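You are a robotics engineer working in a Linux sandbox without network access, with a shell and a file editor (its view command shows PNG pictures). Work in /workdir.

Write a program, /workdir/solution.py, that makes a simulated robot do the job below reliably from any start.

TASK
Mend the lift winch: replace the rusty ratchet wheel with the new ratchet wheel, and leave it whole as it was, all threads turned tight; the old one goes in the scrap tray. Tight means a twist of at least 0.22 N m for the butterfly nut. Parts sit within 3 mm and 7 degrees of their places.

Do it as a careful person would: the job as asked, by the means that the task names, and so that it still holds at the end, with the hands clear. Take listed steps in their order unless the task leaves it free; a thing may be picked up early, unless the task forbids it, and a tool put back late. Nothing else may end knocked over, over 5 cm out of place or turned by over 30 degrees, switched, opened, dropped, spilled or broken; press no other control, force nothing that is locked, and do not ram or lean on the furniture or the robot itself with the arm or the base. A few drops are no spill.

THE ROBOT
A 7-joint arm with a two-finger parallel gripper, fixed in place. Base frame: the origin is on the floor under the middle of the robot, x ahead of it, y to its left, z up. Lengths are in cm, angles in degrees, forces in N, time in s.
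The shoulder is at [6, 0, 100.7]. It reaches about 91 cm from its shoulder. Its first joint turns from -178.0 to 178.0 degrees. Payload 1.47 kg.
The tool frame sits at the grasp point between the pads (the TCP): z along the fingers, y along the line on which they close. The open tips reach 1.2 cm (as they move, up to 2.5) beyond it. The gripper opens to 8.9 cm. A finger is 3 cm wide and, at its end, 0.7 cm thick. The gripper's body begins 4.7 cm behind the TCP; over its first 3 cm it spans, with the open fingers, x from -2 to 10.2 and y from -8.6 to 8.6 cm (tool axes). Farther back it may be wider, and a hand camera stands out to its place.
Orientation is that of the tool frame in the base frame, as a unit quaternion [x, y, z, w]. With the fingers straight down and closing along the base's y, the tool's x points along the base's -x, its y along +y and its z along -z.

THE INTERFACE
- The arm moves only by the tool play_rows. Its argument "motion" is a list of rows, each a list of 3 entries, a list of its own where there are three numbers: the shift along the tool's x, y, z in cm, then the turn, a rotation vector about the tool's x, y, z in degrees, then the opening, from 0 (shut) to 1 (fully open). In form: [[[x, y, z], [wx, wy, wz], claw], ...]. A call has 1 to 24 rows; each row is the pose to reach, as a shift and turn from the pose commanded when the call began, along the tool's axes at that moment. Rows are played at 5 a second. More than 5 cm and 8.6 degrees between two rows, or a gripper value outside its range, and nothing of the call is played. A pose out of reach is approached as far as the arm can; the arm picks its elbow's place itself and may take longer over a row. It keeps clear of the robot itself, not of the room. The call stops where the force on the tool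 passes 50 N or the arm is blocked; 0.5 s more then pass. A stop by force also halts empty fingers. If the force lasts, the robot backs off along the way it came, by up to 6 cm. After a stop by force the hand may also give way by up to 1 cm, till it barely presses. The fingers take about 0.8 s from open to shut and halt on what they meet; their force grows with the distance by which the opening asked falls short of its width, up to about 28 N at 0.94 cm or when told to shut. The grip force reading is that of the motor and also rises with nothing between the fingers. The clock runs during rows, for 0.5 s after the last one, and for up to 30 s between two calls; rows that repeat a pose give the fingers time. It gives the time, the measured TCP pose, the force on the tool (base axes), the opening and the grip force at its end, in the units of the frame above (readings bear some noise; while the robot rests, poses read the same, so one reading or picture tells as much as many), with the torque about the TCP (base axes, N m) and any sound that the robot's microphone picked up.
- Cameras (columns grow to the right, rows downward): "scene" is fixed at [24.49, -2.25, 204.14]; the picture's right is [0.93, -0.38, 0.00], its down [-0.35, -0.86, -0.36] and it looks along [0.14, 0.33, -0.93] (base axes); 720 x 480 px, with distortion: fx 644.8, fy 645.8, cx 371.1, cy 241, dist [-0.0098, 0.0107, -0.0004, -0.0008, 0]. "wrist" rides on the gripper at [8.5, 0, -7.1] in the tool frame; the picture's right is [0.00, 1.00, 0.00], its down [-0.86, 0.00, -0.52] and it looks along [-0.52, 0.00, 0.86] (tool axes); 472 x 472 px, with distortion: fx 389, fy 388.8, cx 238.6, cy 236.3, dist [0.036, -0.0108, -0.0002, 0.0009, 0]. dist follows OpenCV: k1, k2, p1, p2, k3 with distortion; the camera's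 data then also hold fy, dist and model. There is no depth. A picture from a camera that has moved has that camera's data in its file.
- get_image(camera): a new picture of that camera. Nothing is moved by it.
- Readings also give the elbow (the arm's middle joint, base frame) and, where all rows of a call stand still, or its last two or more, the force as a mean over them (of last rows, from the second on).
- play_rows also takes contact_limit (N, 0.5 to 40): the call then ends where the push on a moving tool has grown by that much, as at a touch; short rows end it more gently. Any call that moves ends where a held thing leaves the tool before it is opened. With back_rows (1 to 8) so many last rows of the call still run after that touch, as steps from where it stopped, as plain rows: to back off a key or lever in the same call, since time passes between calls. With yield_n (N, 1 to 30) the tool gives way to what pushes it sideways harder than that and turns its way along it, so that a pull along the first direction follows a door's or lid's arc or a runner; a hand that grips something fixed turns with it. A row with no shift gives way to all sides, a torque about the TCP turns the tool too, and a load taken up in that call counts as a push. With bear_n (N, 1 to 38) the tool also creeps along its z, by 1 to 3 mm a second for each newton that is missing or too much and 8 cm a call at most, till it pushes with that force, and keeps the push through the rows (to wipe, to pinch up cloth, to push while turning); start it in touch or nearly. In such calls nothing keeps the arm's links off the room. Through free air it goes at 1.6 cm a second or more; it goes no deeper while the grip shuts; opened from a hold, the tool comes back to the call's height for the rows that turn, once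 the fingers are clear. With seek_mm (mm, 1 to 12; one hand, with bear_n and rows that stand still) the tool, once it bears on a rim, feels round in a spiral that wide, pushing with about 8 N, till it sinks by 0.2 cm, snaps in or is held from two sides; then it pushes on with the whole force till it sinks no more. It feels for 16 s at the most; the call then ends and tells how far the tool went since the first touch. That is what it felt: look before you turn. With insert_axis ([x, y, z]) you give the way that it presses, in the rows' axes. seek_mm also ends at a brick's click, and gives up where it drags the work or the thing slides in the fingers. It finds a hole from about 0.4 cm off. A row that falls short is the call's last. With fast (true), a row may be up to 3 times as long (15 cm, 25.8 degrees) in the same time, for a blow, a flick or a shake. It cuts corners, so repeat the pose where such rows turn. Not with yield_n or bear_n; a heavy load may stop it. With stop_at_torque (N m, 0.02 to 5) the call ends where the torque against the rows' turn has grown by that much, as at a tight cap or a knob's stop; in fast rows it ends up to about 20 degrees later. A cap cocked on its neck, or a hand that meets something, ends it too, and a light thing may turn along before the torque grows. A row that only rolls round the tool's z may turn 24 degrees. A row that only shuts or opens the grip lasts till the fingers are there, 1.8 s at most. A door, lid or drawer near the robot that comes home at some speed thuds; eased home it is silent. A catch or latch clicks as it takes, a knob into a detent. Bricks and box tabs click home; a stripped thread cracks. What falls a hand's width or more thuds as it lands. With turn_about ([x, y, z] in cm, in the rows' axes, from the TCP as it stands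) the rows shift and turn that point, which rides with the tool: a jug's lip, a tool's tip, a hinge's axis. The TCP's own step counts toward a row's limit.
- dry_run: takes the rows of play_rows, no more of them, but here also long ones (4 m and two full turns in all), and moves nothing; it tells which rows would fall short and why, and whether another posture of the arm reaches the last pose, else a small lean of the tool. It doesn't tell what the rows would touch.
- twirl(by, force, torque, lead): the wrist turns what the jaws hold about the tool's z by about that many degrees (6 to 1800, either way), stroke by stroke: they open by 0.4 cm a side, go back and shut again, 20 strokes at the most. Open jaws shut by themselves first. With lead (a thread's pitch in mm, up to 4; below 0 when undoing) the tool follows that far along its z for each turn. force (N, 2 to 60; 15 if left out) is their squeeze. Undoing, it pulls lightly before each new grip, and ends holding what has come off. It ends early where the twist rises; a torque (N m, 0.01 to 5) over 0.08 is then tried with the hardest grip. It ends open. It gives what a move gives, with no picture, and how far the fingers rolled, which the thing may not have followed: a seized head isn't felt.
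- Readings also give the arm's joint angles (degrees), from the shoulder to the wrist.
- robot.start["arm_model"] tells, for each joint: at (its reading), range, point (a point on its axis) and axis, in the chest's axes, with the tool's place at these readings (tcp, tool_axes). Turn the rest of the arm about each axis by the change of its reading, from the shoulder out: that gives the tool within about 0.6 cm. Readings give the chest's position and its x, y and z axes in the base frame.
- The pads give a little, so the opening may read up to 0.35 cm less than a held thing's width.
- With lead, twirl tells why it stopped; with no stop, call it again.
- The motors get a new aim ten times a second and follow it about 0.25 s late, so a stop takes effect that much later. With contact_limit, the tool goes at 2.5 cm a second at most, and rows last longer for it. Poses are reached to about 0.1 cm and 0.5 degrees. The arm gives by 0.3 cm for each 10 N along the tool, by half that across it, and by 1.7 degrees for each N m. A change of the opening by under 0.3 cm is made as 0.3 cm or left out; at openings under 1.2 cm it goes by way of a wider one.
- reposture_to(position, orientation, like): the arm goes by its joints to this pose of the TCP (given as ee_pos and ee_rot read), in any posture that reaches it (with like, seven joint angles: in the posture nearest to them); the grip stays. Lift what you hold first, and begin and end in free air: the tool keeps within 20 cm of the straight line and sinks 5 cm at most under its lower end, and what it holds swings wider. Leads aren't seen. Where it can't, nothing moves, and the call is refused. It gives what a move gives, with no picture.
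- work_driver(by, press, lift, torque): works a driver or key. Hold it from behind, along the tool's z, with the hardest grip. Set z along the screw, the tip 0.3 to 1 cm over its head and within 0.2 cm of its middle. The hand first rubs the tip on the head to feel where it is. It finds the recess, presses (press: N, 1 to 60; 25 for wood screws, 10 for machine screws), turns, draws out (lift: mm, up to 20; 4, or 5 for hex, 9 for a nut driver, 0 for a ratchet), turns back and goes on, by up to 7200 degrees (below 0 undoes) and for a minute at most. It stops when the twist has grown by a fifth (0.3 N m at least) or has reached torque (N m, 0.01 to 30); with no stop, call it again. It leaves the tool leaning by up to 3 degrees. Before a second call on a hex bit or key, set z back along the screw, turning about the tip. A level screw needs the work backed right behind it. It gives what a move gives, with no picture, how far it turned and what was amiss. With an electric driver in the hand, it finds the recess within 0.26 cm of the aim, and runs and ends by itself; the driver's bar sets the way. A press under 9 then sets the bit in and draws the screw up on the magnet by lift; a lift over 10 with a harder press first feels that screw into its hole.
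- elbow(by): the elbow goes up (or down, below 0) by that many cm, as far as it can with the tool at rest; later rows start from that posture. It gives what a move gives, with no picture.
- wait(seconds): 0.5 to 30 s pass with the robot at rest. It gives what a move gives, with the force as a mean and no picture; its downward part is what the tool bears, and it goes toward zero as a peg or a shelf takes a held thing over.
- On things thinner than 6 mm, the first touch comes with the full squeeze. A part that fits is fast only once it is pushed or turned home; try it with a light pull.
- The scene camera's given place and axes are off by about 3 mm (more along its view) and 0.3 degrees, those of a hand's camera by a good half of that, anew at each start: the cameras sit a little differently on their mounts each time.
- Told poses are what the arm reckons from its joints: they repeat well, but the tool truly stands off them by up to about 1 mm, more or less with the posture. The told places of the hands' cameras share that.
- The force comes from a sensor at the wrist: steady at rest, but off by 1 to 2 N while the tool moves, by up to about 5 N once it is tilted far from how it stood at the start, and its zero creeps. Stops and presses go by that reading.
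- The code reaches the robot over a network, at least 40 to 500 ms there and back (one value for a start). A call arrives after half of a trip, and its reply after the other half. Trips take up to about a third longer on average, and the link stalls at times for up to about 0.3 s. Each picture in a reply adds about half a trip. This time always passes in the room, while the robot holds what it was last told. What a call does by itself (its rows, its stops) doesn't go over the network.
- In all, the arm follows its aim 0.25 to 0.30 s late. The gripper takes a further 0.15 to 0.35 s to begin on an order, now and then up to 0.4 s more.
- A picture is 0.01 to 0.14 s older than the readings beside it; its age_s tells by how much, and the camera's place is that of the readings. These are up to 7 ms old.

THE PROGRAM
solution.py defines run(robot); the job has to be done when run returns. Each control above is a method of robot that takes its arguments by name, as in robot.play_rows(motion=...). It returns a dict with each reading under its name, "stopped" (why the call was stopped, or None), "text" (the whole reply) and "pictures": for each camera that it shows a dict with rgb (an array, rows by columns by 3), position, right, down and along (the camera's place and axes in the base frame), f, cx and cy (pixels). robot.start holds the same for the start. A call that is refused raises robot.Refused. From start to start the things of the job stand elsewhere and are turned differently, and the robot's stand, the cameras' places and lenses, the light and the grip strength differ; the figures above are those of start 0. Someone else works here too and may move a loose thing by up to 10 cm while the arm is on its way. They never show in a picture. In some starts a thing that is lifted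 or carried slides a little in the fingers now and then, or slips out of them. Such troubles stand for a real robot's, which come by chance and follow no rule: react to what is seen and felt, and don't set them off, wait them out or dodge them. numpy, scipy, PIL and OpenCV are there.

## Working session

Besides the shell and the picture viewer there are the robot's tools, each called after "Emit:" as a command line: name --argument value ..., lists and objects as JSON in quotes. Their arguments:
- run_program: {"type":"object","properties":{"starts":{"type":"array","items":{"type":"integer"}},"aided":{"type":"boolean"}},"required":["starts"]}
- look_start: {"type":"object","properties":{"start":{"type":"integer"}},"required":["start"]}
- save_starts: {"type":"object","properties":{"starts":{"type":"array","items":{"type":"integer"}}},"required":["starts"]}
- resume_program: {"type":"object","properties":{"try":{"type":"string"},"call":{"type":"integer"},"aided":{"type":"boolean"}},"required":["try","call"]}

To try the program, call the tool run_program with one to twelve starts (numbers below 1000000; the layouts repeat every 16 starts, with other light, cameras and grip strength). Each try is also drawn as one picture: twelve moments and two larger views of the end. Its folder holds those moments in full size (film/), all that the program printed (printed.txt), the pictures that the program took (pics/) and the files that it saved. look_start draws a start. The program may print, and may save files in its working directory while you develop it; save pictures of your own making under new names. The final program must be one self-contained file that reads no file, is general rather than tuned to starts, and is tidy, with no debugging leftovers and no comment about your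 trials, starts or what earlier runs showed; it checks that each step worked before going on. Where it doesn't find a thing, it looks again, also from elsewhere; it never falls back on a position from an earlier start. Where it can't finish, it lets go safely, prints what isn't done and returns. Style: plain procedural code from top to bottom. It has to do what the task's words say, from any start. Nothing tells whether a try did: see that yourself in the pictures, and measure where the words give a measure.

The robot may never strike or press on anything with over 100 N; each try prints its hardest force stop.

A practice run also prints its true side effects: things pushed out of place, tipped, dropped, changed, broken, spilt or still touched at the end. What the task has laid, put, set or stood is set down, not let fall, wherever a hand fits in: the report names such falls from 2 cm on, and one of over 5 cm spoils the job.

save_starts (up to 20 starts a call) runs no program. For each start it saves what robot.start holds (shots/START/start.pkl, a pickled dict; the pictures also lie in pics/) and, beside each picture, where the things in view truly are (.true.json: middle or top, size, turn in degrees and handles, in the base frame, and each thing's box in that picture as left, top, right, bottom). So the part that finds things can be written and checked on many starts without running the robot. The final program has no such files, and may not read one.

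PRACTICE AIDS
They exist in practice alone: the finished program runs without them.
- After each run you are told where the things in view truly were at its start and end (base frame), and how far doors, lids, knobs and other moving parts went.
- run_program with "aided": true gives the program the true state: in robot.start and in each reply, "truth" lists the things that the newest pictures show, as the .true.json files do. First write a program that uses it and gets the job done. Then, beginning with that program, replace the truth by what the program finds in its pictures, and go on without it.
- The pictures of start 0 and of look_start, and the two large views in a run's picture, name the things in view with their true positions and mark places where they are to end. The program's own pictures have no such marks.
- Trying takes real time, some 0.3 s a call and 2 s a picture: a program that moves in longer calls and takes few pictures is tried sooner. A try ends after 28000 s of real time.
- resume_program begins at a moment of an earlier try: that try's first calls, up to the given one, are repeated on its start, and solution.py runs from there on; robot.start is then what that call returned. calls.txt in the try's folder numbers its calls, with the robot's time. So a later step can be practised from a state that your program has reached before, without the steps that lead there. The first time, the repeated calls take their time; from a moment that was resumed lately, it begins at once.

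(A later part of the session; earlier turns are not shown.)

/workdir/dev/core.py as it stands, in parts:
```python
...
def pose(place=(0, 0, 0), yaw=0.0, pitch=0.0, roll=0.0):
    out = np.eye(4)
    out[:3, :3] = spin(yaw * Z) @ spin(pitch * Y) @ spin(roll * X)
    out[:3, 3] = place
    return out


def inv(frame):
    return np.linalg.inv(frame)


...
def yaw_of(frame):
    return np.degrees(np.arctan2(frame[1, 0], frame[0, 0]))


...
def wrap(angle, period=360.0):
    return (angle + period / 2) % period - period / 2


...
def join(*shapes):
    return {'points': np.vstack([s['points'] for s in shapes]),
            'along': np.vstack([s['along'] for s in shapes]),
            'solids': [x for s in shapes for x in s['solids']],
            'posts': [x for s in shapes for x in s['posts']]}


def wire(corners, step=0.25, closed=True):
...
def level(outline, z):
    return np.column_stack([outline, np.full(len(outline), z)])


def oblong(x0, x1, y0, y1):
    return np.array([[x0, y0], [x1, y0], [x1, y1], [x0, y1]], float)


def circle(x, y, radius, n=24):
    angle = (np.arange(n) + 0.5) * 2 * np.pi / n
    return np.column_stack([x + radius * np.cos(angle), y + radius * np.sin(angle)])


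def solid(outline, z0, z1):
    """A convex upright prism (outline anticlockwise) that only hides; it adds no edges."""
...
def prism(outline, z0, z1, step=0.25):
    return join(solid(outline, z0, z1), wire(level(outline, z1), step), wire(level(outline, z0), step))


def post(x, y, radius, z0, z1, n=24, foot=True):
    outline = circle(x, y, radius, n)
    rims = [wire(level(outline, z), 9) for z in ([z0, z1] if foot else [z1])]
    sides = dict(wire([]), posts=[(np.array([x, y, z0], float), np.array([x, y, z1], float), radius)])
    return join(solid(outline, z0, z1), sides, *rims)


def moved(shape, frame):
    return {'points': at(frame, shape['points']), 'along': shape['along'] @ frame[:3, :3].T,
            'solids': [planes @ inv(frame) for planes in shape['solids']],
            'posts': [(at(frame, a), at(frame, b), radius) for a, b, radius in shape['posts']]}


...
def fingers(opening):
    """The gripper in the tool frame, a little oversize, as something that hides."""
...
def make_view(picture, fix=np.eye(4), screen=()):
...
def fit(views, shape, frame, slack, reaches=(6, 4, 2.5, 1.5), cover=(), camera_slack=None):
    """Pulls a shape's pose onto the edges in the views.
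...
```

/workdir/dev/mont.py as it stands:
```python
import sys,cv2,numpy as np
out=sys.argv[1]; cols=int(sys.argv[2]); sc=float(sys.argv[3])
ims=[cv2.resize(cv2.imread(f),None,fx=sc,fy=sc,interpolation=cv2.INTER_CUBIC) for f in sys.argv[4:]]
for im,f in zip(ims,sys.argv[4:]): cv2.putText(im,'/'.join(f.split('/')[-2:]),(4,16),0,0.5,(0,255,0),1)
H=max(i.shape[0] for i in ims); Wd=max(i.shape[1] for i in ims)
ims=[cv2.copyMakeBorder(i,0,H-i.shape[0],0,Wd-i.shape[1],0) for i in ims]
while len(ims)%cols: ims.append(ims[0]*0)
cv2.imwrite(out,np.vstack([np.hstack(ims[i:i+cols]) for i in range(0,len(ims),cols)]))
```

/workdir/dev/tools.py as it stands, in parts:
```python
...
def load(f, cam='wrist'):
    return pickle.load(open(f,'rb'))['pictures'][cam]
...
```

View /workdir/dev/scenes0.png

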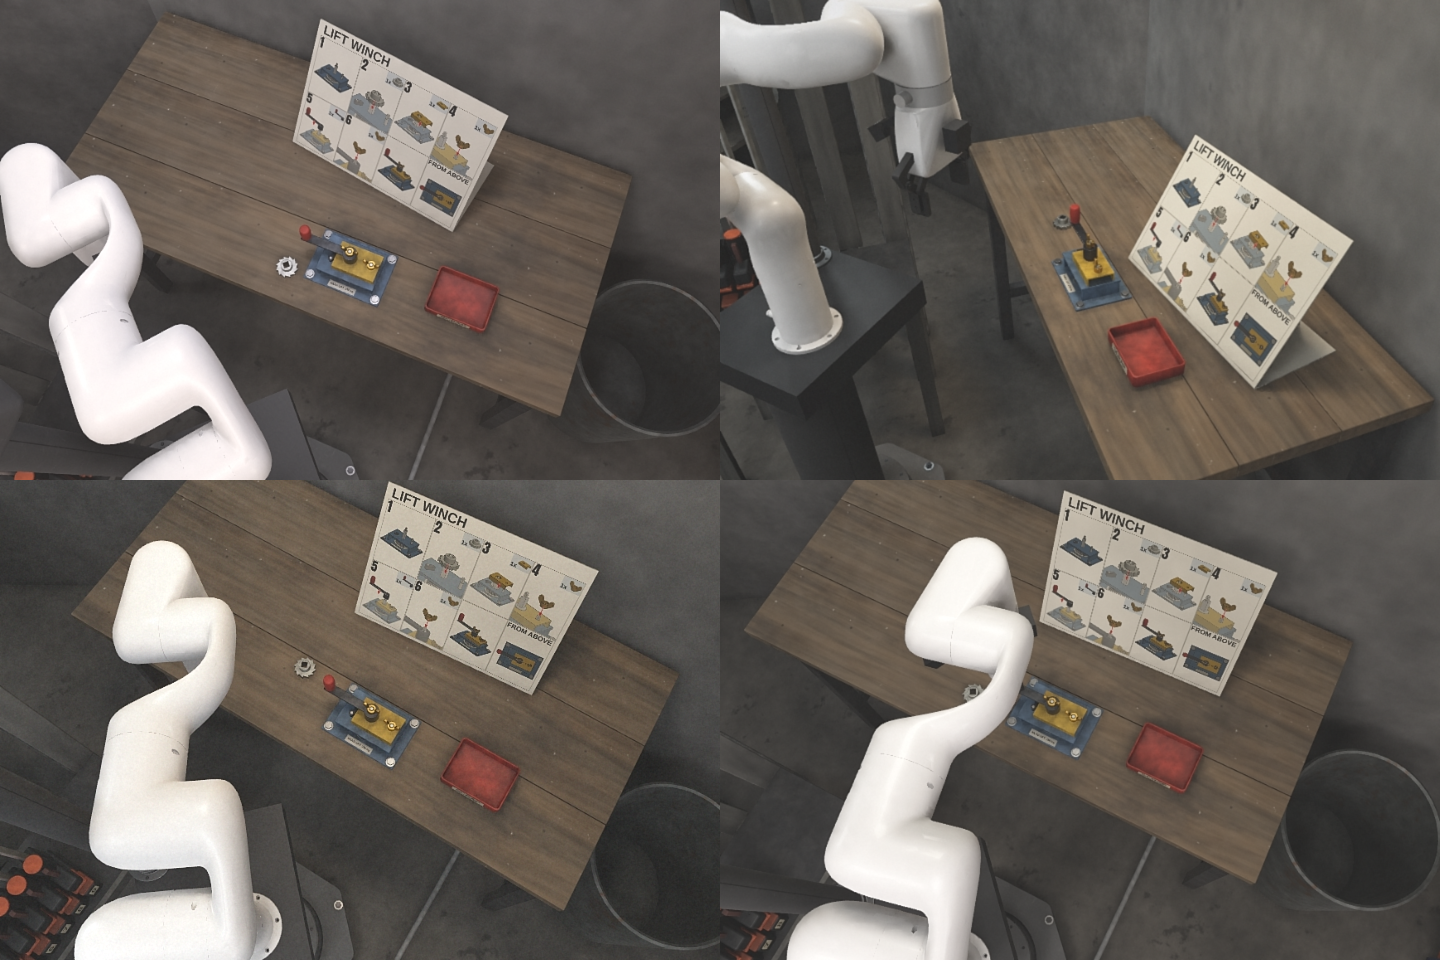

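View /workdir/start0/pics/000_scene.png

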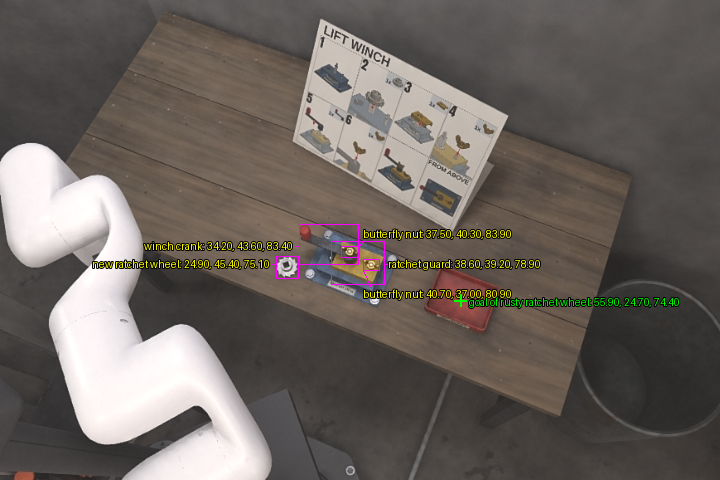

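```bash
cd /workdir; ls shots/0 shots/0/pics; cat shots/0/pics/*scene.true.json | head -c 2500; echo; python3 -c "
import pickle,numpy as np
for s in range(16):
    d=pickle.load(open(f'shots/{s}/start.pkl','rb'))
    p=d['pictures']['scene']
    print(s,d['ee_pos'],d['joint angles'],np.round(p['position'],1),np.round(p['along'],2),round(p['f']),p['rgb'].shape, d['chest position'])
print(d.keys()); print(d['arm_model'])
"
```

```text
shots/0:
pics
start.pkl

shots/0/pics:
000_scene.json
000_scene.png
000_scene.true.json
000_wrist.json
000_wrist.png
000_wrist.true.json
{"time_s": 0.0, "things": [{"name": "new ratchet wheel", "centre": [24.9, 45.4, 75.1], "size": [4.4, 4.4, 2.2], "yaw": 178.0, "tilt": 0, "foot_top_z": [74.0, 76.2], "box": [276, 256, 298, 278]}, {"name": "ratchet guard", "centre": [38.6, 39.2, 78.9], "size": [9.2, 5.8, 1.9], "yaw": -45.0, "tilt": 0, "foot_top_z": [78.0, 79.9], "box": [331, 241, 384, 284]}, {"name": "winch crank", "centre": [34.2, 43.6, 83.4], "size": [12.1, 2.9, 6.6], "yaw": -45.0, "tilt": 1, "foot_top_z": [80.0, 86.9], "box": [299, 224, 358, 264]}, {"name": "butterfly nut", "centre": [40.7, 37.0, 80.9], "size": [3.7, 1.7, 2.1], "yaw": -45.0, "tilt": 0, "foot_top_z": [79.9, 82.0], "box": [363, 259, 379, 270]}, {"name": "butterfly nut", "centre": [37.5, 40.3, 83.9], "size": [3.7, 1.7, 2.1], "yaw": -45.0, "tilt": 0, "foot_top_z": [82.8, 84.9], "box": [341, 246, 359, 257]}, {"name": "rusty ratchet wheel", "centre": [37.5, 40.3, 79.1], "size": [4.4, 4.4, 2.2], "yaw": -45.0, "tilt": 0, "foot_top_z": [78.0, 80.2]}, {"name": "scrap", "top": [55.9, 24.7, 74.4], "size": [12.4, 9.4], "yaw": -45.0}]}
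0 [-0.67, 48.37, 105.64] [97.6, 1.7, 0.2, 100.3, 0.0, 78.0, -82.1] [ 24.5  -2.2 204.1] [ 0.14  0.33 -0.93] 645 (480, 720, 3) [-0.02, -0.01, 100.71]
1 [37.39, 7.23, 109.3] [71.8, -43.0, -38.1, 122.5, -24.9, 93.4, -139.5] [ 93.1 -57.8 159.8] [-0.34  0.73 -0.59] 645 (480, 720, 3) [0.01, -0.01, 100.68]
2 [12.39, 39.79, 104.76] [80.2, -14.9, 0.5, 119.2, 0.2, 75.6, -99.2] [ 26.8  -9.  199.6] [ 0.08  0.32 -0.94] 645 (480, 720, 3) [-0.0, -0.0, 100.7]
3 [31.15, 39.63, 109.43] [56.6, -1.5, 1.0, 97.8, 0.0, 83.8, -122.4] [ 30.6  -2.5 201.6] [ 0.1   0.3  -0.95] 645 (480, 720, 3) [-0.01, 0.01, 100.7]
4 [22.18, 38.98, 110.74] [66.8, -10.5, 0.6, 105.1, 0.1, 85.4, -112.6] [ 33.2  11.8 169.7] [ 0.15  0.19 -0.97] 645 (480, 720, 3) [0.0, -0.0, 100.7]
5 [38.85, 4.99, 113.93] [79.8, -43.8, -41.8, 111.4, -28.2, 102.6, -139.6] [ 20.6  14.8 173.8] [ 0.19  0.12 -0.97] 571 (480, 720, 3) [-0.03, 0.0, 100.71]
6 [12.16, -36.05, 112.58] [-80.5, -20.6, 0.2, 111.4, 0.0, 89.2, 99.6] [ 26.1   0.2 178.1] [ 0.12 -0.39 -0.91] 593 (480, 720, 3) [0.01, 0.02, 100.68]
7 [20.59, 45.33, 108.85] [71.7, -0.2, 0.5, 97.2, -0.1, 83.1, -108.0] [ 57.2 -12.2 153.6] [-0.1   0.61 -0.79] 613 (480, 720, 3) [0.02, 0.02, 100.7]
8 [36.39, 8.65, 115.41] [72.0, -38.4, -33.8, 111.5, -20.6, 101.2, -139.7] [ 53.8 -11.2 203.2] [ 0.04  0.32 -0.95] 645 (480, 720, 3) [-0.01, 0.01, 100.7]
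9 [38.39, 1.17, 114.34] [77.0, -47.4, -41.4, 111.4, -30.3, 105.5, -142.7] [ 31.4   3.9 172.2] [ 0.16  0.36 -0.92] 645 (480, 720, 3) [-0.0, -0.02, 100.7]
10 [39.86, -34.91, 108.16] [-43.6, 1.5, -2.4, 96.4, 0.1, 82.0, 133.9] [ 27.2  36.3 146.2] [ 0.37 -0.62 -0.69] 645 (480, 720, 3) [-0.0, -0.01, 100.7]
11 [42.9, 23.93, 110.23] [33.8, -7.2, -0.8, 102.6, -0.1, 84.6, -146.9] [ 25.3  29.7 172.3] [ 0.21  0.08 -0.97] 629 (480, 720, 3) [-0.0, 0.01, 100.69]
12 [15.54, 40.76, 108.81] [76.5, -11.5, 0.3, 109.3, 0.1, 82.2, -103.2] [ 16.5  47.  172.4] [ 0.26 -0.   -0.97] 463 (480, 720, 3) [0.01, 0.0, 100.7]
13 [13.69, 44.69, 113.3] [79.7, -3.4, 0.5, 93.5, 0.0, 89.9, -99.8] [ 35.9  20.6 179.5] [ 0.16  0.14 -0.98] 526 (480, 720, 3) [0.01, 0.01, 100.71]
14 [2.6, 40.37, 109.75] [94.3, -13.9, 0.5, 110.1, 0.1, 83.8, -85.3] [ 63.1 -23.5 152.9] [-0.23  0.65 -0.72] 578 (480, 720, 3) [0.0, 0.01, 100.71]
15 [43.52, -15.64, 110.19] [-46.0, -14.5, 19.9, 108.9, 4.9, 84.8, 152.8] [ 26.6   8.5 205.8] [ 0.26 -0.08 -0.96] 645 (480, 720, 3) [-0.01, 0.01, 100.71]
dict_keys(['stopped', 'text', 'time', 'ee_pos', 'ee_rot', 'wrist_force', 'torque', 'opening', 'grip_force', 'joint angles', 'elbow', 'chest position', 'chest axes', 'pictures', 'arm_model'])
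{'at': [-46.01, -14.52, 19.9, 108.93, 4.92, 84.81, 152.84], 'range': [[-175.0, 175.0], [-116.0, 118.0], [-175.0, 175.0], [-3.0, 181.0], [-175.0, 175.0], [-95.0, 178.0], [-175.0, 175.0]], 'point': [[6.0, 0.0, 0.0], [6.0, 0.0, 0.0], [0.9, 5.29, 28.36], [5.5, 3.09, 29.6], [36.78, -12.2, 34.17], [36.78, -12.2, 34.17], [43.54, -15.66, 24.47]], 'axis': [[0.0, 0.0, 1.0], [0.7194, 0.6946, 0.0], [-0.1742, 0.1804, 0.968], [0.4476, 0.8902, -0.0854], [0.8862, -0.4543, -0.091], [0.4562, 0.8899, 0.0001], [-0.0005, 0.0003, -1.0]], 'slides': [False, False, False, False, False, False, False], 'tcp': [43.53, -15.66, 9.49], 'tool_axes': [[-1.0, -0.0003, 0.0005], [-0.0003, 1.0, 0.0003], [-0.0005, 0.0003, -1.0]]}
```

```bash
cd /workdir; python3 dev/mont.py dev/v.png 3 0.75 $(for s in 4 5 6 7 8 9 10 11 12 13 14 15; do echo shots/$s/pics/000_scene.png; done); cd runs/006_start0; python3 ../../dev/mont.py ../../dev/v2.png 4 0.8 a.png nut_held.png nut0.png crank_grip.png crank_held.png crank1.png guard_held.png guard0.png rusty_held.png tray0.png bare0.png new0.png
```

```text
(no output)
```

View /workdir/dev/v.png

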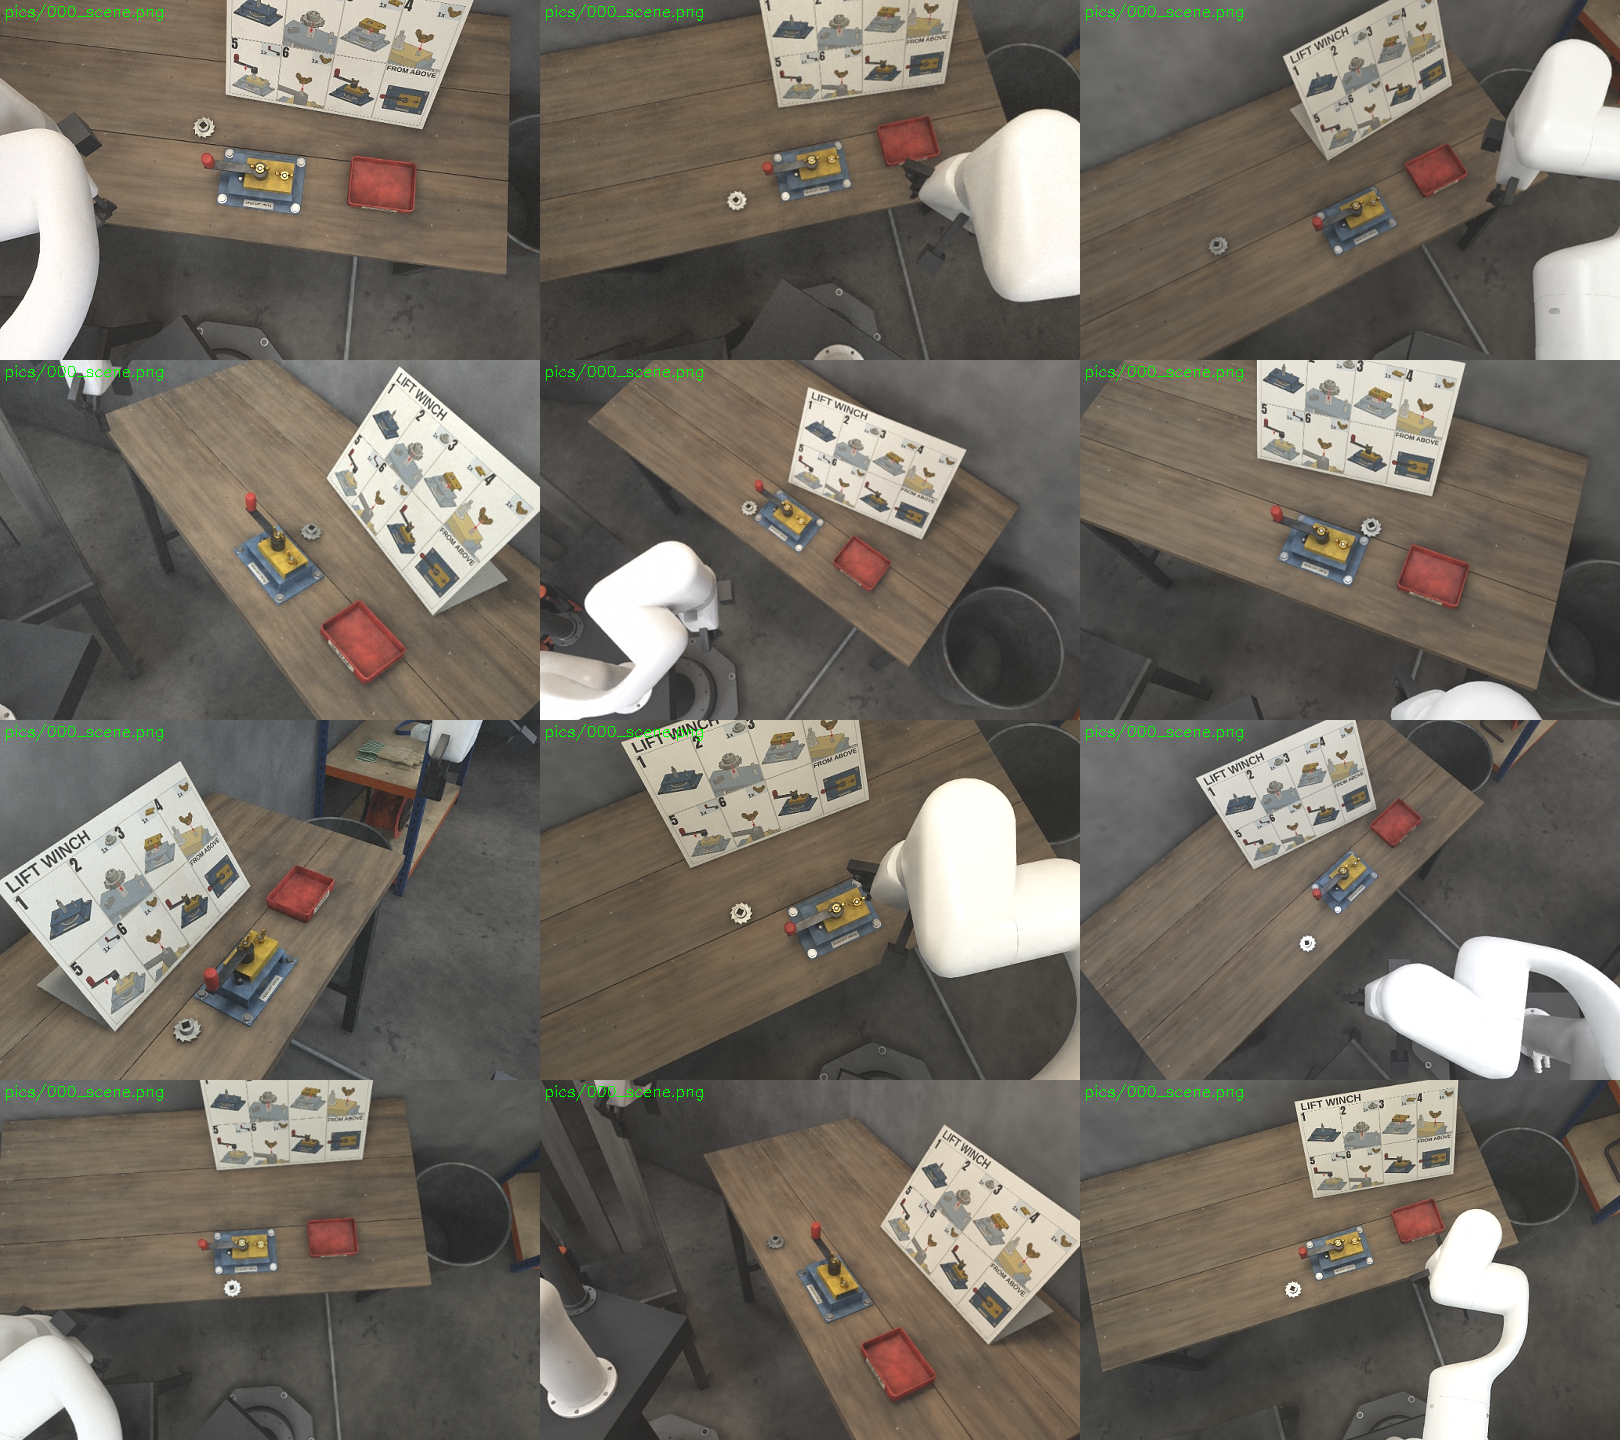

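View /workdir/dev/v2.png

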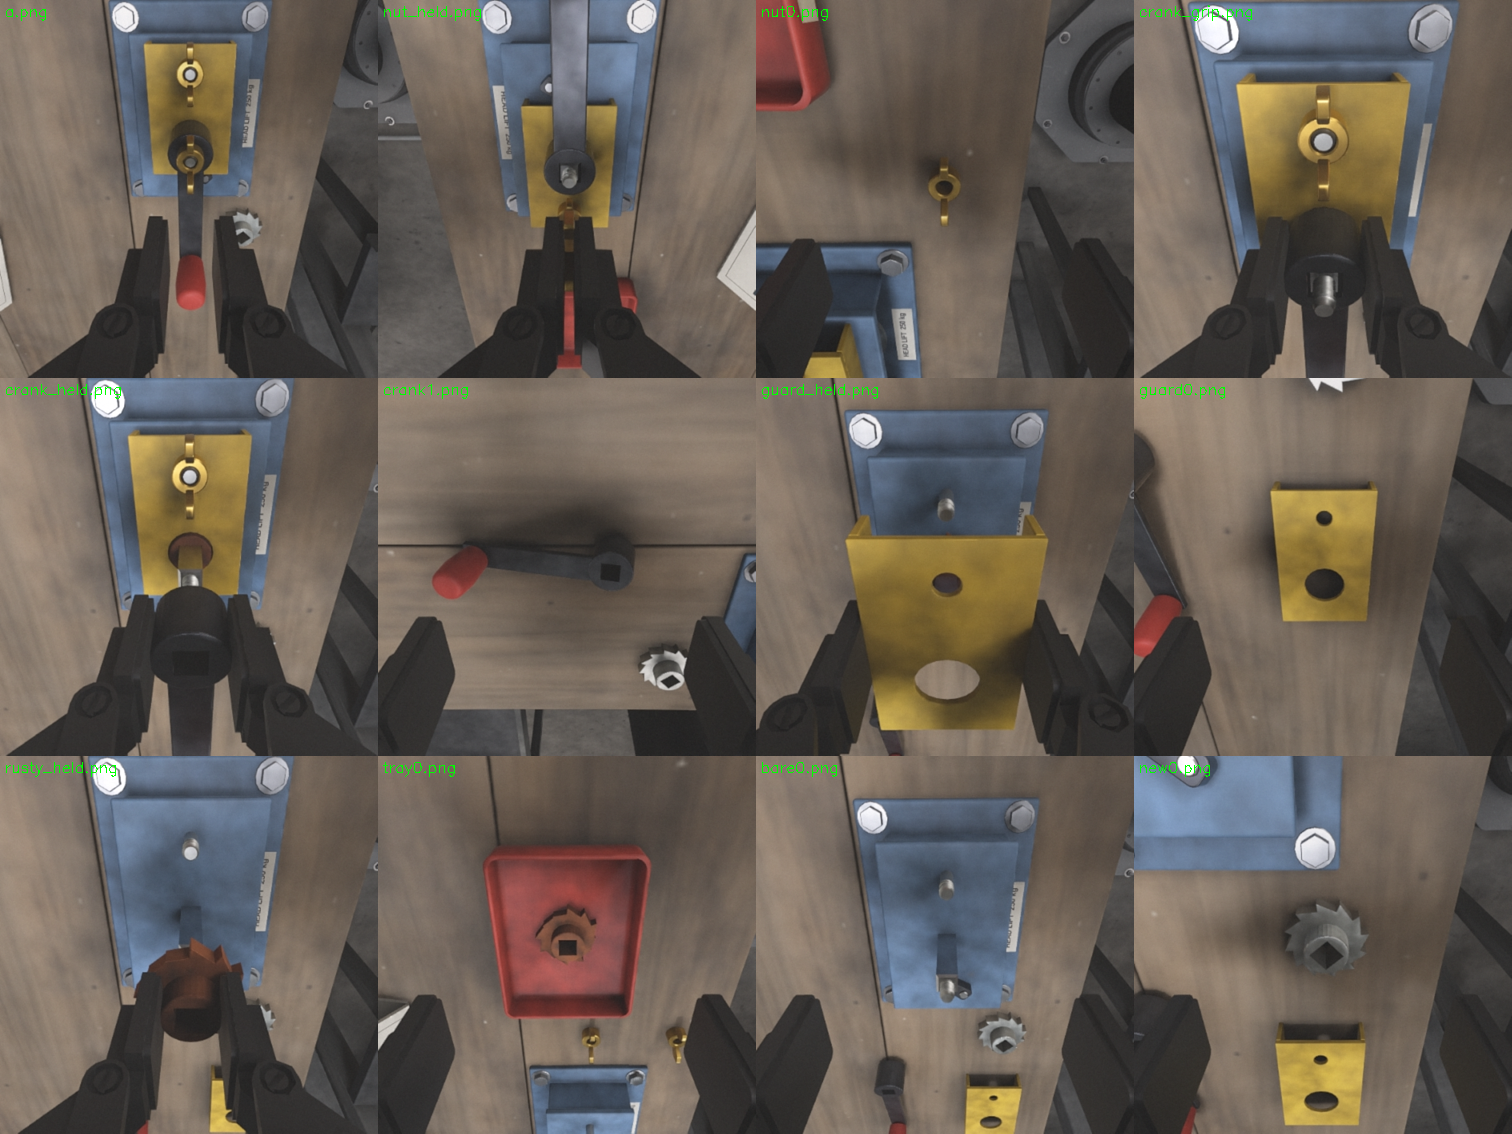

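```bash
cd /workdir/dev; cat > models.py <<'EOF'


# ---------------------------------------------------------------- the winch and its parts
# The winch's frame lies on the table under the spindle, with x toward the guard's stud.
# A part's frame lies at the bottom of its bore (for the guard: under its large hole).

def base_shape():
    shapes = [prism(oblong(-8.5, 8.5, -5.98, 5.98), 0, 0.45), prism(oblong(-6.2, 6.6, -4.17, 4.17), 3.56, 3.98),
              solid(oblong(-5.8, 6.0, -3.9, 3.9), 0.4, 3.7), wire(level(oblong(-3.04, 3.04, -5.75, -4.3), 0.45)),
              solid(oblong(-0.6, 0.6, -0.6, 0.6), 4, 8.6), wire(level(oblong(-0.5, 0.5, -0.5, 0.5), 8.8)),
              post(0, 0, 0.31, 8.6, 9.97, 12, False), post(4.6, 0, 0.31, 4, 7.03, 12, False)]
    for x in (-7.45, 7.45):
        for y in (-4.84, 4.84):
            shapes += [wire(level(circle(x, y, 0.96), 0.65), 9), solid(circle(x, y, 0.8, 8), 0.4, 1.15)]
    return join(*shapes)


def wheel_shape():
    angle = np.radians(np.repeat(np.arange(12) * 30.0, 2) + np.tile([0, 1.6], 12))
    radius = np.tile([2.426, 1.965], 12)
    teeth = np.column_stack([radius * np.cos(angle), radius * np.sin(angle)])
    return join(wire(level(teeth, 0.82), 0.2), solid(circle(0, 0, 1.9, 12), 0, 0.8), post(0, 0, 1.19, 0.82, 2.2),
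                wire(level(oblong(-0.625, 0.625, -0.625, 0.625), 2.2), 0.12))


def guard_shape():
    top = oblong(-3, 6.2, -2.9, 2.9)
    shapes = [wire(level(top, 1.9)), solid(top, 1.6, 1.9), wire(level(circle(0, 0, 1.28), 1.9), 9),
              wire(level(circle(4.6, 0, 0.478, 12), 1.9), 9)]
    for y in (-2.9, 2.9):
        shapes += [solid(oblong(-3, 6.2, *sorted([y, 0.9 * y])), 0, 1.9),
                   wire([[-3, y, 1.9], [-3, y, 0], [6.2, y, 0], [6.2, y, 1.9]], closed=False)]
    return join(*shapes)


def crank_shape():
    return join(post(0, 0, 1.46, 0, 2.62), wire(level(oblong(-0.63, 0.63, -0.63, 0.63), 2.62), 0.2),
                prism(oblong(-10.46, -1.0, -0.88, 0.88), 2.14, 2.56), post(-9.47, 0, 1.12, 3.3, 5.8, foot=False),
                solid(circle(-9.47, 0, 1.0, 12), 2.56, 6.5))


def nut_shape():
    outline = np.array([[0.81, 0.06], [1.84, 1.22], [1.78, 1.86], [1.64, 2.08], [1.02, 1.96], [0.6, 1.0]])
    ribs = [wire([[x, z, -0.19], [x, z, 0.19]], 0.12, closed=False) for x, z in outline[[1, 3, 4]]]
    wing = moved(join(prism(outline, -0.19, 0.19, 0.15), *ribs), pose(roll=90))
    return join(wing, moved(wing, pose(yaw=180)), post(0, 0, 0.83, 0, 1.07), wire(level(circle(0, 0, 0.49, 16), 1.07), 9))


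def tray_shape():
    return join(wire(level(oblong(-6.48, 6.48, -4.99, 4.99), 2.8)), wire(level(oblong(-6.25, 6.25, -4.76, 4.76), 2.8)))
EOF
cat > motion.py <<'EOF'


# ---------------------------------------------------------------- moving the hand
# The job is a namespace that holds the robot, its last reading, the pose and opening last asked for
# (aim, opening) and all that has been found so far.

WIDEST = 8.88
SHOULDER = np.array([6.0, 0.0, 100.7])


def bearing(place):
    return np.degrees(np.arctan2(place[1] - SHOULDER[1], place[0] - SHOULDER[0]))


def hand(place, heading, pitch=0.0):
    """The tool pose with the fingers down and the camera's side toward the heading."""
    return pose(place, heading, pitch, 180)


def raised(frame, by):
    return pose(by * Z) @ frame


def tool_now(job):
    tool = pose(job.reading['ee_pos'])
    tool[:3, :3] = Rotation.from_quat(job.reading['ee_rot']).as_matrix()
    return tool


def way(start, goal, step=4.5, turn=8.0):
    """Poses from start to goal; the wrist goes round the way that keeps it off its limits."""
    ends = []
    for frame in (start, goal):
        heading, pitch, roll = Rotation.from_matrix(frame[:3, :3]).as_euler('ZYX', degrees=True)
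        ahead = bearing(frame[:3, 3])
        ends.append(np.append(frame[:3, 3], [ahead + wrap(heading - ahead), pitch, roll % 360]))
    change = ends[1] - ends[0]
    n = int(np.ceil(max(np.linalg.norm(change[:3]) / step, np.abs(change[3:]).sum() / turn, 1e-6)))
    return [pose(v[:3], *v[3:]) for v in np.linspace(*ends, n + 1)[1:]]


def play(job, rows, **options):
    """Plays rows of (tool pose, opening); gives the reason where a call was stopped."""
    for first in range(0, len(rows), 24):
        batch, motion = rows[first:first + 24], []
        for goal, opening in batch:
            step = inv(job.aim) @ goal
            motion.append([step[:3, 3].round(4).tolist(),
                           Rotation.from_matrix(step[:3, :3]).as_rotvec(degrees=True).round(4).tolist(),
                           float(np.clip(opening / WIDEST, 0, 1))])
        job.reading = job.robot.play_rows(motion=motion, **options)
        job.aim, job.opening = batch[-1]
        if job.reading['stopped']:
            job.aim = tool_now(job)
            return job.reading['stopped']
    return None


def move(job, goal, step=4.5, turn=8.0, **options):
    return play(job, [(frame, job.opening) for frame in way(job.aim, goal, step, turn)], **options)


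def set_opening(job, opening):
    play(job, [(job.aim, opening)])
    return job.reading['opening']


def settle(job, goal):
    """Takes out what the arm stands off a goal in free air."""
    job.aim = tool_now(job)
    return move(job, goal)


def look(job, camera='wrist'):
    picture = job.robot.get_image(camera=camera)['pictures'][camera]
    screen = moved(fingers(job.reading['opening']), tool_now(job))['solids']
    return make_view(picture, job.fix if camera == 'wrist' else np.eye(4), screen)
EOF
cat > exp_common.py <<'EOF'

import pickle
from types import SimpleNamespace
FIX0=np.array(__FIX__)
def brief(job):
    r=job.reading
    return f"t={r['time']} p={r['ee_pos']} yaw={yaw_of(tool_now(job)):.1f} F={r['wrist_force']} T={r['torque']} op={r['opening']} gf={r['grip_force']} j={r['joint angles']} stop={r['stopped']}"
def tstr(job,name):
    return [(t.get('centre'), t['yaw'], t.get('tilt'), t.get('foot_top_z')) for t in job.reading.get('truth', []) if t['name']==name]
def show(fr):
    return f"{np.round(fr[:3,3],3)} ypr {np.round(Rotation.from_matrix(fr[:3,:3]).as_euler('ZYX',degrees=True),2)}"
def snap(job,name):
    r=job.robot.get_image(camera='wrist'); r['state']={k:v for k,v in job.reading.items() if k!='pictures'}
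    pickle.dump(r,open(name+'.pkl','wb')); cv2.imwrite(name+'.png',r['pictures']['wrist']['rgb'][:,:,::-1])
    return make_view(r['pictures']['wrist'],job.fix,moved(fingers(job.reading['opening']),tool_now(job))['solids'])
def start(robot):
    job=SimpleNamespace(robot=robot,reading=robot.start,fix=FIX0)
    job.aim=tool_now(job); job.opening=robot.start['opening']
    return job
def go(job,goal,**k):
    move(job,goal,**k); e=tool_now(job)[:3,3]-goal[:3,3]; settle(job,goal); print('   arrive err',e.round(3),'->',(tool_now(job)[:3,3]-goal[:3,3]).round(3), 'rot',Rotation.from_matrix(tool_now(job)[:3,:3]@goal[:3,:3].T).as_rotvec(degrees=True).round(2))
EOF
cat > e4.py <<'EOF'
def fetch(job,name,shape,guess,slack,grip,width,heading):
    W=job.W
    set_opening(job,width)
    T=guess@grip
    go(job,hand([T[0,3],T[1,3],W[2,3]+16],heading))
    go(job,raised(hand(T[:3,3],heading),6))
    v=snap(job,name+'_look'); P,q=fit([v],shape,guess,slack,reaches=(10,6,4,2.5,1.5)); print(name,'seen',show(P),q)
    T=P@grip
    go(job,raised(T,2)); move(job,T,step=0.5,contact_limit=5); print(brief(job))
    set_opening(job,0); print('grip',brief(job))
    H=inv(tool_now(job))@P
    move(job,raised(job.aim,2),step=1)
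    p=job.aim.copy(); p[2,3]=W[2,3]+16; move(job,p); print('lifted',brief(job))
    return H
def inhand(job,name,shape,H,rest):
    v=snap(job,name+'_held'); T=tool_now(job)
    P,q=fit([v],shape,T@H,[.3,.3,.1,2,2,3]); print(name,'held exp',show(T@H),'\n   fit',show(P),q)
    W,q=fit([v],rest,job.W,[.3,.3,0,0,0,1],cover=moved(shape,P)['solids']); print('   winch',show(W),q)
    return inv(T)@P
def run(robot):
    job=start(robot); z=73.9
    print(brief(job), robot.start['elbow'])
    job.reading=robot.elbow(by=30); print('elbow',brief(job),job.reading['elbow'],job.reading['text'][:300])
    job.W=W=pose([37.477,40.305,z],-45)
    wheel,guard,nut,crank,base=wheel_shape(),guard_shape(),nut_shape(),crank_shape(),base_shape()
    H=fetch(job,'wheel',wheel,pose([24.9,45.42,z],-2),[1,1,0,0,0,5],hand([0,0,1.0+2.45],0),4.0,-2)
    seat=W@pose([0,0,4])
    go(job,raised(seat,7)@inv(H))
    H=inhand(job,'wheel',wheel,H,base)
    go(job,raised(seat,5.3)@inv(H))
    for k in range(6):
        r=move(job,raised(seat,max(4.3-k,-0.3))@inv(H),step=0.2,contact_limit=6); print(brief(job),tstr(job,'new ratchet wheel'))
        if r: break
    set_opening(job,4); move(job,raised(job.aim,9)); print(tstr(job,'new ratchet wheel'))
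    g=pose([17.1,53.7,z],-45)@pose([-1.6,0,0])
    H=fetch(job,'guard',guard,g,[1,1,0,0,0,5],hand([1.6,0,2.6],0),7.2,-45)
    go(job,raised(seat,7)@inv(H))
    H=inhand(job,'guard',guard,H,join(base,moved(wheel,pose([0,0,4]))))
    go(job,raised(seat,5.3)@inv(H))
    for k in range(6):
        r=move(job,raised(seat,max(4.3-k,-0.3))@inv(H),step=0.2,contact_limit=6); print(brief(job),tstr(job,'ratchet guard'))
        if r: break
    set_opening(job,7.2); move(job,raised(job.aim,9)); print(tstr(job,'ratchet guard'))
    H=fetch(job,'nut',nut,pose([46.65,31.1,z],135),[1,1,0,0,0,5],hand([0,0,3.65],0),1.8,135)
    seat=W@pose([4.6,0,5.9],180)
    go(job,raised(seat,6)@inv(H))
    go(job,raised(seat,2)@inv(H))
    H2=inhand(job,'nut',nut,H,join(base,moved(guard,pose([0,0,4]))))
    r=move(job,raised(seat,0)@inv(H),step=0.1,contact_limit=3); print('on stud',brief(job),tstr(job,'butterfly nut'))
EOF
cat > mk.py <<'EOF'
import sys,pickle
fix,_=pickle.load(open('/workdir/dev/fix0.pkl','rb'))
s=''.join(open('/workdir/dev/'+f).read() for f in ['core.py','models.py','motion.py','exp_common.py']+sys.argv[1:]).replace('__FIX__',str(fix.tolist()))
open('/workdir/solution.py','w').write(s)
EOF
python3 mk.py e4.py; python3 -c "import sys; sys.path.insert(0,'/workdir'); import solution as s; [f() for f in (s.base_shape,s.nut_shape,s.wheel_shape,s.crank_shape,s.guard_shape,s.tray_shape)]"; tail -5 ../runs/006_start0/calls.txt
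```

```text
351 531.0 s get_image
352 534.2 s play_rows
353 535.8 s play_rows
354 535.9 s get_image
355 537.6 s play_rows
```

Emit:
resume_program --try "006_start0" --call 355 --aided true

```text
start 0: the program ran to its end; ended at 624 s after 69 calls; force stops 0; side effects: lw nut0 is still touched; picture: runs/007_start0/film.png
truly, at the start (base frame, cm): new ratchet wheel middle [24.9, 45.4, 75.1], turned 178.0 degrees; ratchet guard middle [38.6, 39.2, 78.9], turned -45.0 degrees; winch crank middle [34.2, 43.6, 83.4], turned -45.0 degrees; butterfly nut middle [40.7, 37.0, 80.9], turned -45.0 degrees; butterfly nut middle [37.5, 40.3, 83.9], turned -45.0 degrees; rusty ratchet wheel middle [37.5, 40.3, 79.1], turned -45.0 degrees; scrap top [55.9, 24.7, 74.4], turned -45.0 degrees
truly, at the end (base frame, cm): new ratchet wheel middle [37.5, 40.2, 79.1], turned 135.0 degrees; ratchet guard middle [38.6, 39.1, 78.9], turned -45.0 degrees; winch crank middle [25.5, 60.8, 76.5], turned -45.0 degrees; butterfly nut middle [40.8, 37.1, 81.9], turned -45.0 degrees; butterfly nut middle [41.0, 25.5, 75.0], turned 135.0 degrees; rusty ratchet wheel middle [55.9, 24.7, 75.5], turned -45.0 degrees; scrap top [55.9, 24.7, 74.4], turned -45.0 degrees; scrap tray middle [55.9, 24.7, 75.4], turned -45.0 degrees; leaflet middle [56.3, 62.0, 87.3], turned -55.0 degrees
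.9] stop=None [([38.6, 39.1, 81.2], -45.0, 0, [80.2, 82.2])]
t=594.5 p=[38.55, 39.14, 81.72] yaw=-45.0 F=[0.4, -0.3, -2.1] T=[0.04, 0.05, 0.03] op=5.81 gf=27.7 j=[-85.0, -28.1, 132.2, 117.1, 28.3, 47.1, 75.6] stop=None [([38.6, 39.1, 80.2], -45.0, 0, [79.2, 81.2])]
t=596.2 p=[38.52, 39.15, 80.67] yaw=-45.0 F=[0.7, 0.3, -2.2] T=[0.02, 0.06, 0.04] op=5.81 gf=27.8 j=[-85.5, -29.4, 133.1, 117.3, 29.8, 46.1, 74.7] stop=None [([38.5, 39.1, 79.2], -45.0, 0, [78.2, 80.1])]
t=597.8 p=[38.55, 39.13, 80.47] yaw=-45.0 F=[0.5, 0.2, -0.1] T=[0.01, -0.02, 0.05] op=5.81 gf=27.1 j=[-85.6, -29.6, 133.1, 117.5, 30.3, 45.7, 74.3] stop=stopped in row 3: the force on the tool changed by as much as was asked; the commanded pose now lies on the row's line, as far along as the tool got [([38.6, 39.1, 78.9], -45.0, 0, [78.0, 79.9])]
[([38.6, 39.1, 78.9], -45.0, 0, [78.0, 79.9])]
   arrive err [-0.02 -0.01  0.02] -> [-0.05  0.01  0.02] rot [-0.49 -0.29 -0.03]
   arrive err [ 0.01 -0.04 -0.02] -> [-0.01 -0.07 -0.01] rot [-0.13 -0.32 -0.03]
nut seen [46.6   31.114 73.9  ] ypr [134.96   0.     0.  ] 0.7763951420783997
   arrive err [ 0.04  -0.044  0.05 ] -> [-0.06   0.076 -0.02 ] rot [-0.11  0.04 -0.13]
t=613.1 p=[46.51, 31.13, 77.49] yaw=134.9 F=[0.8, -0.1, -0.2] T=[-0.02, 0.12, 0.02] op=1.89 gf=0.1 j=[-114.6, -27.9, 151.4, 118.5, 21.3, 38.4, -112.2] stop=None
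grip t=614.6 p=[46.56, 31.22, 77.61] yaw=135.0 F=[0.5, -0.2, 2.3] T=[0.03, 0.06, 0.02] op=0.41 gf=25.9 j=[-114.6, -27.7, 151.4, 118.5, 21.2, 38.4, -112.3] stop=None
lifted t=616.9 p=[46.51, 31.08, 89.82] yaw=134.9 F=[0.3, 0.2, -1.0] T=[-0.03, 0.04, 0.02] op=0.41 gf=25.7 j=[-109.4, -14.4, 144.5, 113.7, 10.4, 55.0, -105.0] stop=None
   arrive err [-0.029 -0.008  0.01 ] -> [-0.079 -0.038 -0.02 ] rot [-0.19  0.45  0.06]
   arrive err [-0.019 -0.048 -0.02 ] -> [-0.019  0.042 -0.05 ] rot [ 0.12 -0.3  -0.05]
nut held exp [40.73  37.102 81.75 ] ypr [ 1.3495e+02  1.2000e-01 -3.0000e-01] 
   fit [40.851 37.162 81.759] ypr [134.9    0.22  -0.2 ] 0.5181738138198853
   winch [37.492 40.32  73.9  ] ypr [-44.63   0.     0.  ] 0.6761105060577393
on stud t=623.9 p=[40.65, 37.18, 84.51] yaw=135.1 F=[0.3, -0.6, -0.1] T=[0.02, 0.09, 0.03] op=0.41 gf=25.9 j=[-103.5, -18.4, 148.9, 118.2, 13.0, 46.1, -97.3] stop=stopped in row 12: the force on the tool changed by as much as was asked; the commanded pose now lies on the row's line, as far along as the tool got [([40.8, 37.1, 81.9], -45.0, 0, [80.9, 83.0]), ([41.0, 25.5, 75.0], 135.0, 0, [74.0, 76.1])]
```

```bash
cd /workdir; cut -c1-260 runs/007_start0/printed.txt | head -50; cd runs/007_start0; python3 ../../dev/mont.py ../../dev/v.png 3 1 wheel_look.png wheel_held.png guard_look.png guard_held.png nut_look.png nut_held.png
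```

```text
t=537.6 p=[24.83, 45.4, 95.92] yaw=45.2 F=[0.0, -1.0, -0.6] T=[0.11, -0.02, 0.01] op=8.88 gf=0.1 j=[-69.9, -6.3, 135.6, 112.8, 5.3, 62.8, 18.3] stop=None [7.1, 7.79, 129.41]
elbow t=538.6 p=[24.94, 45.43, 95.97] yaw=45.0 F=[0.1, -0.2, -0.4] T=[0.03, 0.0, 0.01] op=8.88 gf=0.0 j=[-69.9, -6.5, 135.6, 112.5, 5.2, 62.9, 18.4] stop=None [6.99, 7.88, 129.4] time: 538.6
ee_pos: [24.94, 45.43, 95.97]
ee_rot: [0.924, 0.383, -0.001, -0.001]
wrist_force: [0.1, -0.2, -0.4]
torque: [0.03, 0.0, 0.01]
opening: 8.88
grip_force: 0.0
joint angles: [-69.9, -6.5, 135.6, 112.5, 5.2, 62.9, 18.4]
elbow: [6.99, 7.88, 129.4]
out of reach, approached as far as the arm can
   arrive err [ 0.16 -0.01  0.  ] -> [-0.05  0.04  0.02] rot [ 0.11 -0.35 -0.06]
   arrive err [0.   0.03 0.04] -> [-0.07  0.05  0.05] rot [-0.22  0.46  0.05]
wheel seen [24.868 45.403 73.9  ] ypr [-1.77  0.    0.  ] 0.8743248581886292
   arrive err [0.002 0.067 0.05 ] -> [-0.078 -0.063  0.02 ] rot [ 0.11 -0.35  0.28]
t=548.5 p=[24.88, 45.35, 77.31] yaw=-1.5 F=[0.6, -0.1, 0.1] T=[0.03, 0.05, 0.03] op=4.0 gf=0.1 j=[-75.6, -27.4, 142.8, 122.9, 26.8, 37.5, 50.1] stop=None
grip t=549.8 p=[24.88, 45.37, 77.46] yaw=-1.4 F=[0.2, -1.1, 2.4] T=[0.07, 0.05, 0.03] op=2.33 gf=28.0 j=[-75.5, -27.2, 142.7, 123.0, 26.7, 37.5, 50.1] stop=None
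lifted t=552.1 p=[24.75, 45.28, 89.82] yaw=-1.4 F=[0.0, -0.2, -2.0] T=[0.03, 0.01, 0.02] op=2.33 gf=28.2 j=[-66.4, -12.0, 131.9, 118.8, 10.7, 53.4, 61.1] stop=None
   arrive err [-0.013 -0.003 -0.01 ] -> [-0.093 -0.043  0.03 ] rot [ 0.33  0.1  -0.32]
wheel held exp [37.378 40.282 84.93 ] ypr [-45.32   0.3    0.16] 
   fit [37.375 40.402 84.944] ypr [-45.04   0.67  -0.06] 0.6293741464614868
   winch [37.483 40.364 73.9  ] ypr [-44.69   0.     0.  ] 0.7933301329612732
   arrive err [-0.07  -0.05   0.053] -> [-0.     0.03  -0.057] rot [-0.06  0.23 -0.05]
t=558.6 p=[37.41, 40.27, 85.75] yaw=-44.9 F=[1.6, 2.3, -1.1] T=[0.1, 0.01, 0.02] op=2.33 gf=27.8 j=[-78.7, -24.0, 127.1, 116.2, 23.9, 50.9, 80.3] stop=None [([37.5, 40.2, 83.4], 135.0, 0, [82.3, 84.5])]
t=560.2 p=[37.44, 40.25, 84.78] yaw=-44.9 F=[1.8, 3.0, -1.2] T=[0.08, 0.01, 0.02] op=2.33 gf=27.9 j=[-79.3, -25.2, 127.8, 116.5, 25.3, 49.8, 79.4] stop=None [([37.5, 40.2, 82.4], 135.0, 0, [81.3, 83.5])]
t=561.9 p=[37.45, 40.24, 83.78] yaw=-44.9 F=[1.7, 2.9, -0.6] T=[0.11, 0.11, 0.01] op=2.33 gf=27.7 j=[-80.0, -26.4, 128.6, 116.8, 26.6, 48.9, 78.5] stop=None [([37.5, 40.2, 81.5], 135.0, 0, [80.3, 82.6])]
t=563.5 p=[37.44, 40.27, 82.78] yaw=-44.9 F=[2.4, 2.7, -1.1] T=[0.12, 0.02, 0.03] op=2.33 gf=28.4 j=[-80.6, -27.7, 129.4, 117.1, 28.1, 47.7, 77.6] stop=None [([37.5, 40.2, 80.4], 135.0, 0, [79.3, 81.5])]
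t=565.2 p=[37.44, 40.25, 81.76] yaw=-44.9 F=[1.3, 2.6, -0.6] T=[0.1, 0.03, 0.02] op=2.33 gf=27.8 j=[-81.3, -28.8, 130.3, 117.3, 29.5, 46.7, 76.6] stop=None [([37.5, 40.2, 79.4], 135.0, 0, [78.3, 80.5])]
t=566.8 p=[37.43, 40.27, 81.44] yaw=-44.9 F=[0.9, 0.5, 0.2] T=[0.09, 0.1, 0.03] op=2.33 gf=27.9 j=[-82.4, -28.8, 131.6, 117.3, 29.0, 46.2, 77.0] stop=stopped in row 3: the force on the tool changed by as much as was asked; the commanded pose now lies on the ro
[([37.5, 40.2, 79.1], 135.0, 0, [78.0, 80.2])]
   arrive err [ 0.07 -0.12 -0.07] -> [-0.05  0.    0.  ] rot [0.19 0.17 0.08]
   arrive err [-0.11 -0.02 -0.06] -> [0.01 0.04 0.07] rot [-0.06  0.15 -0.03]
guard seen [15.938 54.971 73.9  ] ypr [-44.75   0.     0.  ] 0.9712643623352051
   arrive err [0.066 0.075 0.11 ] -> [-0.104 -0.035 -0.06 ] rot [-0.06  0.15  0.09]
t=579.1 p=[17.06, 53.84, 76.44] yaw=-44.7 F=[0.5, -0.3, -0.1] T=[0.03, 0.06, 0.02] op=7.18 gf=0.0 j=[-67.9, -38.7, 142.8, 107.8, 32.7, 44.7, 101.4] stop=None
grip t=580.9 p=[17.05, 53.81, 76.48] yaw=-44.6 F=[0.4, -0.4, -0.3] T=[-0.01, 0.07, 0.01] op=5.81 gf=27.9 j=[-67.6, -38.5, 142.6, 108.1, 32.7, 44.4, 101.4] stop=None
lifted t=583.3 p=[17.0, 53.79, 89.85] yaw=-44.6 F=[0.3, 0.0, -2.1] T=[0.01, 0.04, 0.02] op=5.81 gf=27.5 j=[-61.3, -25.5, 133.6, 103.9, 21.2, 59.5, 108.7] stop=None
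   arrive err [-0.024  0.051 -0.06 ] -> [ 0.076 -0.049  0.   ] rot [ 0.11 -0.04  0.25]
guard held exp [37.55  40.256 84.901] ypr [-4.475e+01  4.000e-02  1.100e-01] 
   fit [37.559 40.296 84.94 ] ypr [-44.54   0.11   0.43] 0.8601863980293274
   winch [37.453 40.38  73.9  ] ypr [-44.78   0.     0.  ] 0.7174950838088989
   arrive err [ 0.101 -0.027  0.036] -> [-0.019  0.043 -0.024] rot [-0.14 -0.01 -0.01]
t=589.5 p=[38.55, 39.11, 84.72] yaw=-45.0 F=[0.4, -0.3, -2.1] T=[0.03, 0.05, 0.03] op=5.81 gf=27.6 j=[-82.1, -25.0, 128.6, 116.2, 25.2, 50.7, 77.7] stop=None [([38.6, 39.1, 83.2], -45.0, 0, [82.2, 84.2])]
t=591.2 p=[38.52, 39.15, 83.66] yaw=-45.0 F=[0.6, -0.2, -2.0] T=[0.02, 0.08, 0.02] op=5.81 gf=27.8 j=[-82.7, -26.3, 129.4, 116.5, 26.6, 49.6, 76.8] stop=None [([38.5, 39.1, 82.2], -45.0, 0, [81.2, 83.1])]
t=592.9 p=[38.56, 39.13, 82.72] yaw=-45.0 F=[0.6, -0.3, -2.2] T=[0.02, 0.08, 0.02] op=5.81 gf=27.7 j=[-83.3, -27.5, 130.1, 116.8, 28.0, 48.6, 75.9] stop=None [([38.6, 39.1, 81.2], -45.0, 0, [80.2, 82.2])]
t=594.5 p=[38.55, 39.14, 81.72] yaw=-45.0 F=[0.4, -0.3, -2.1] T=[0.04, 0.05, 0.03] op=5.81 gf=27.7 j=[-85.0, -28.1, 132.2, 117.1, 28.3, 47.1, 75.6] stop=None [([38.6, 39.1, 80.2], -45.0, 0, [79.2, 81.2])]
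t=596.2 p=[38.52, 39.15, 80.67] yaw=-45.0 F=[0.7, 0.3, -2.2] T=[0.02, 0.06, 0.04] op=5.81 gf=27.8 j=[-85.5, -29.4, 133.1, 117.3, 29.8, 46.1, 74.7] stop=None [([38.5, 39.1, 79.2], -45.0, 0, [78.2, 80.1])]
t=597.8 p=[38.55, 39.13, 80.47] yaw=-45.0 F=[0.5, 0.2, -0.1] T=[0.01, -0.02, 0.05] op=5.81 gf=27.1 j=[-85.6, -29.6, 133.1, 117.5, 30.3, 45.7, 74.3] stop=stopped in row 3: the force on the tool changed by as much as was asked; the commanded pose now lies on the
[([38.6, 39.1, 78.9], -45.0, 0, [78.0, 79.9])]
   arrive err [-0.02 -0.01  0.02] -> [-0.05  0.01  0.02] rot [-0.49 -0.29 -0.03]
```

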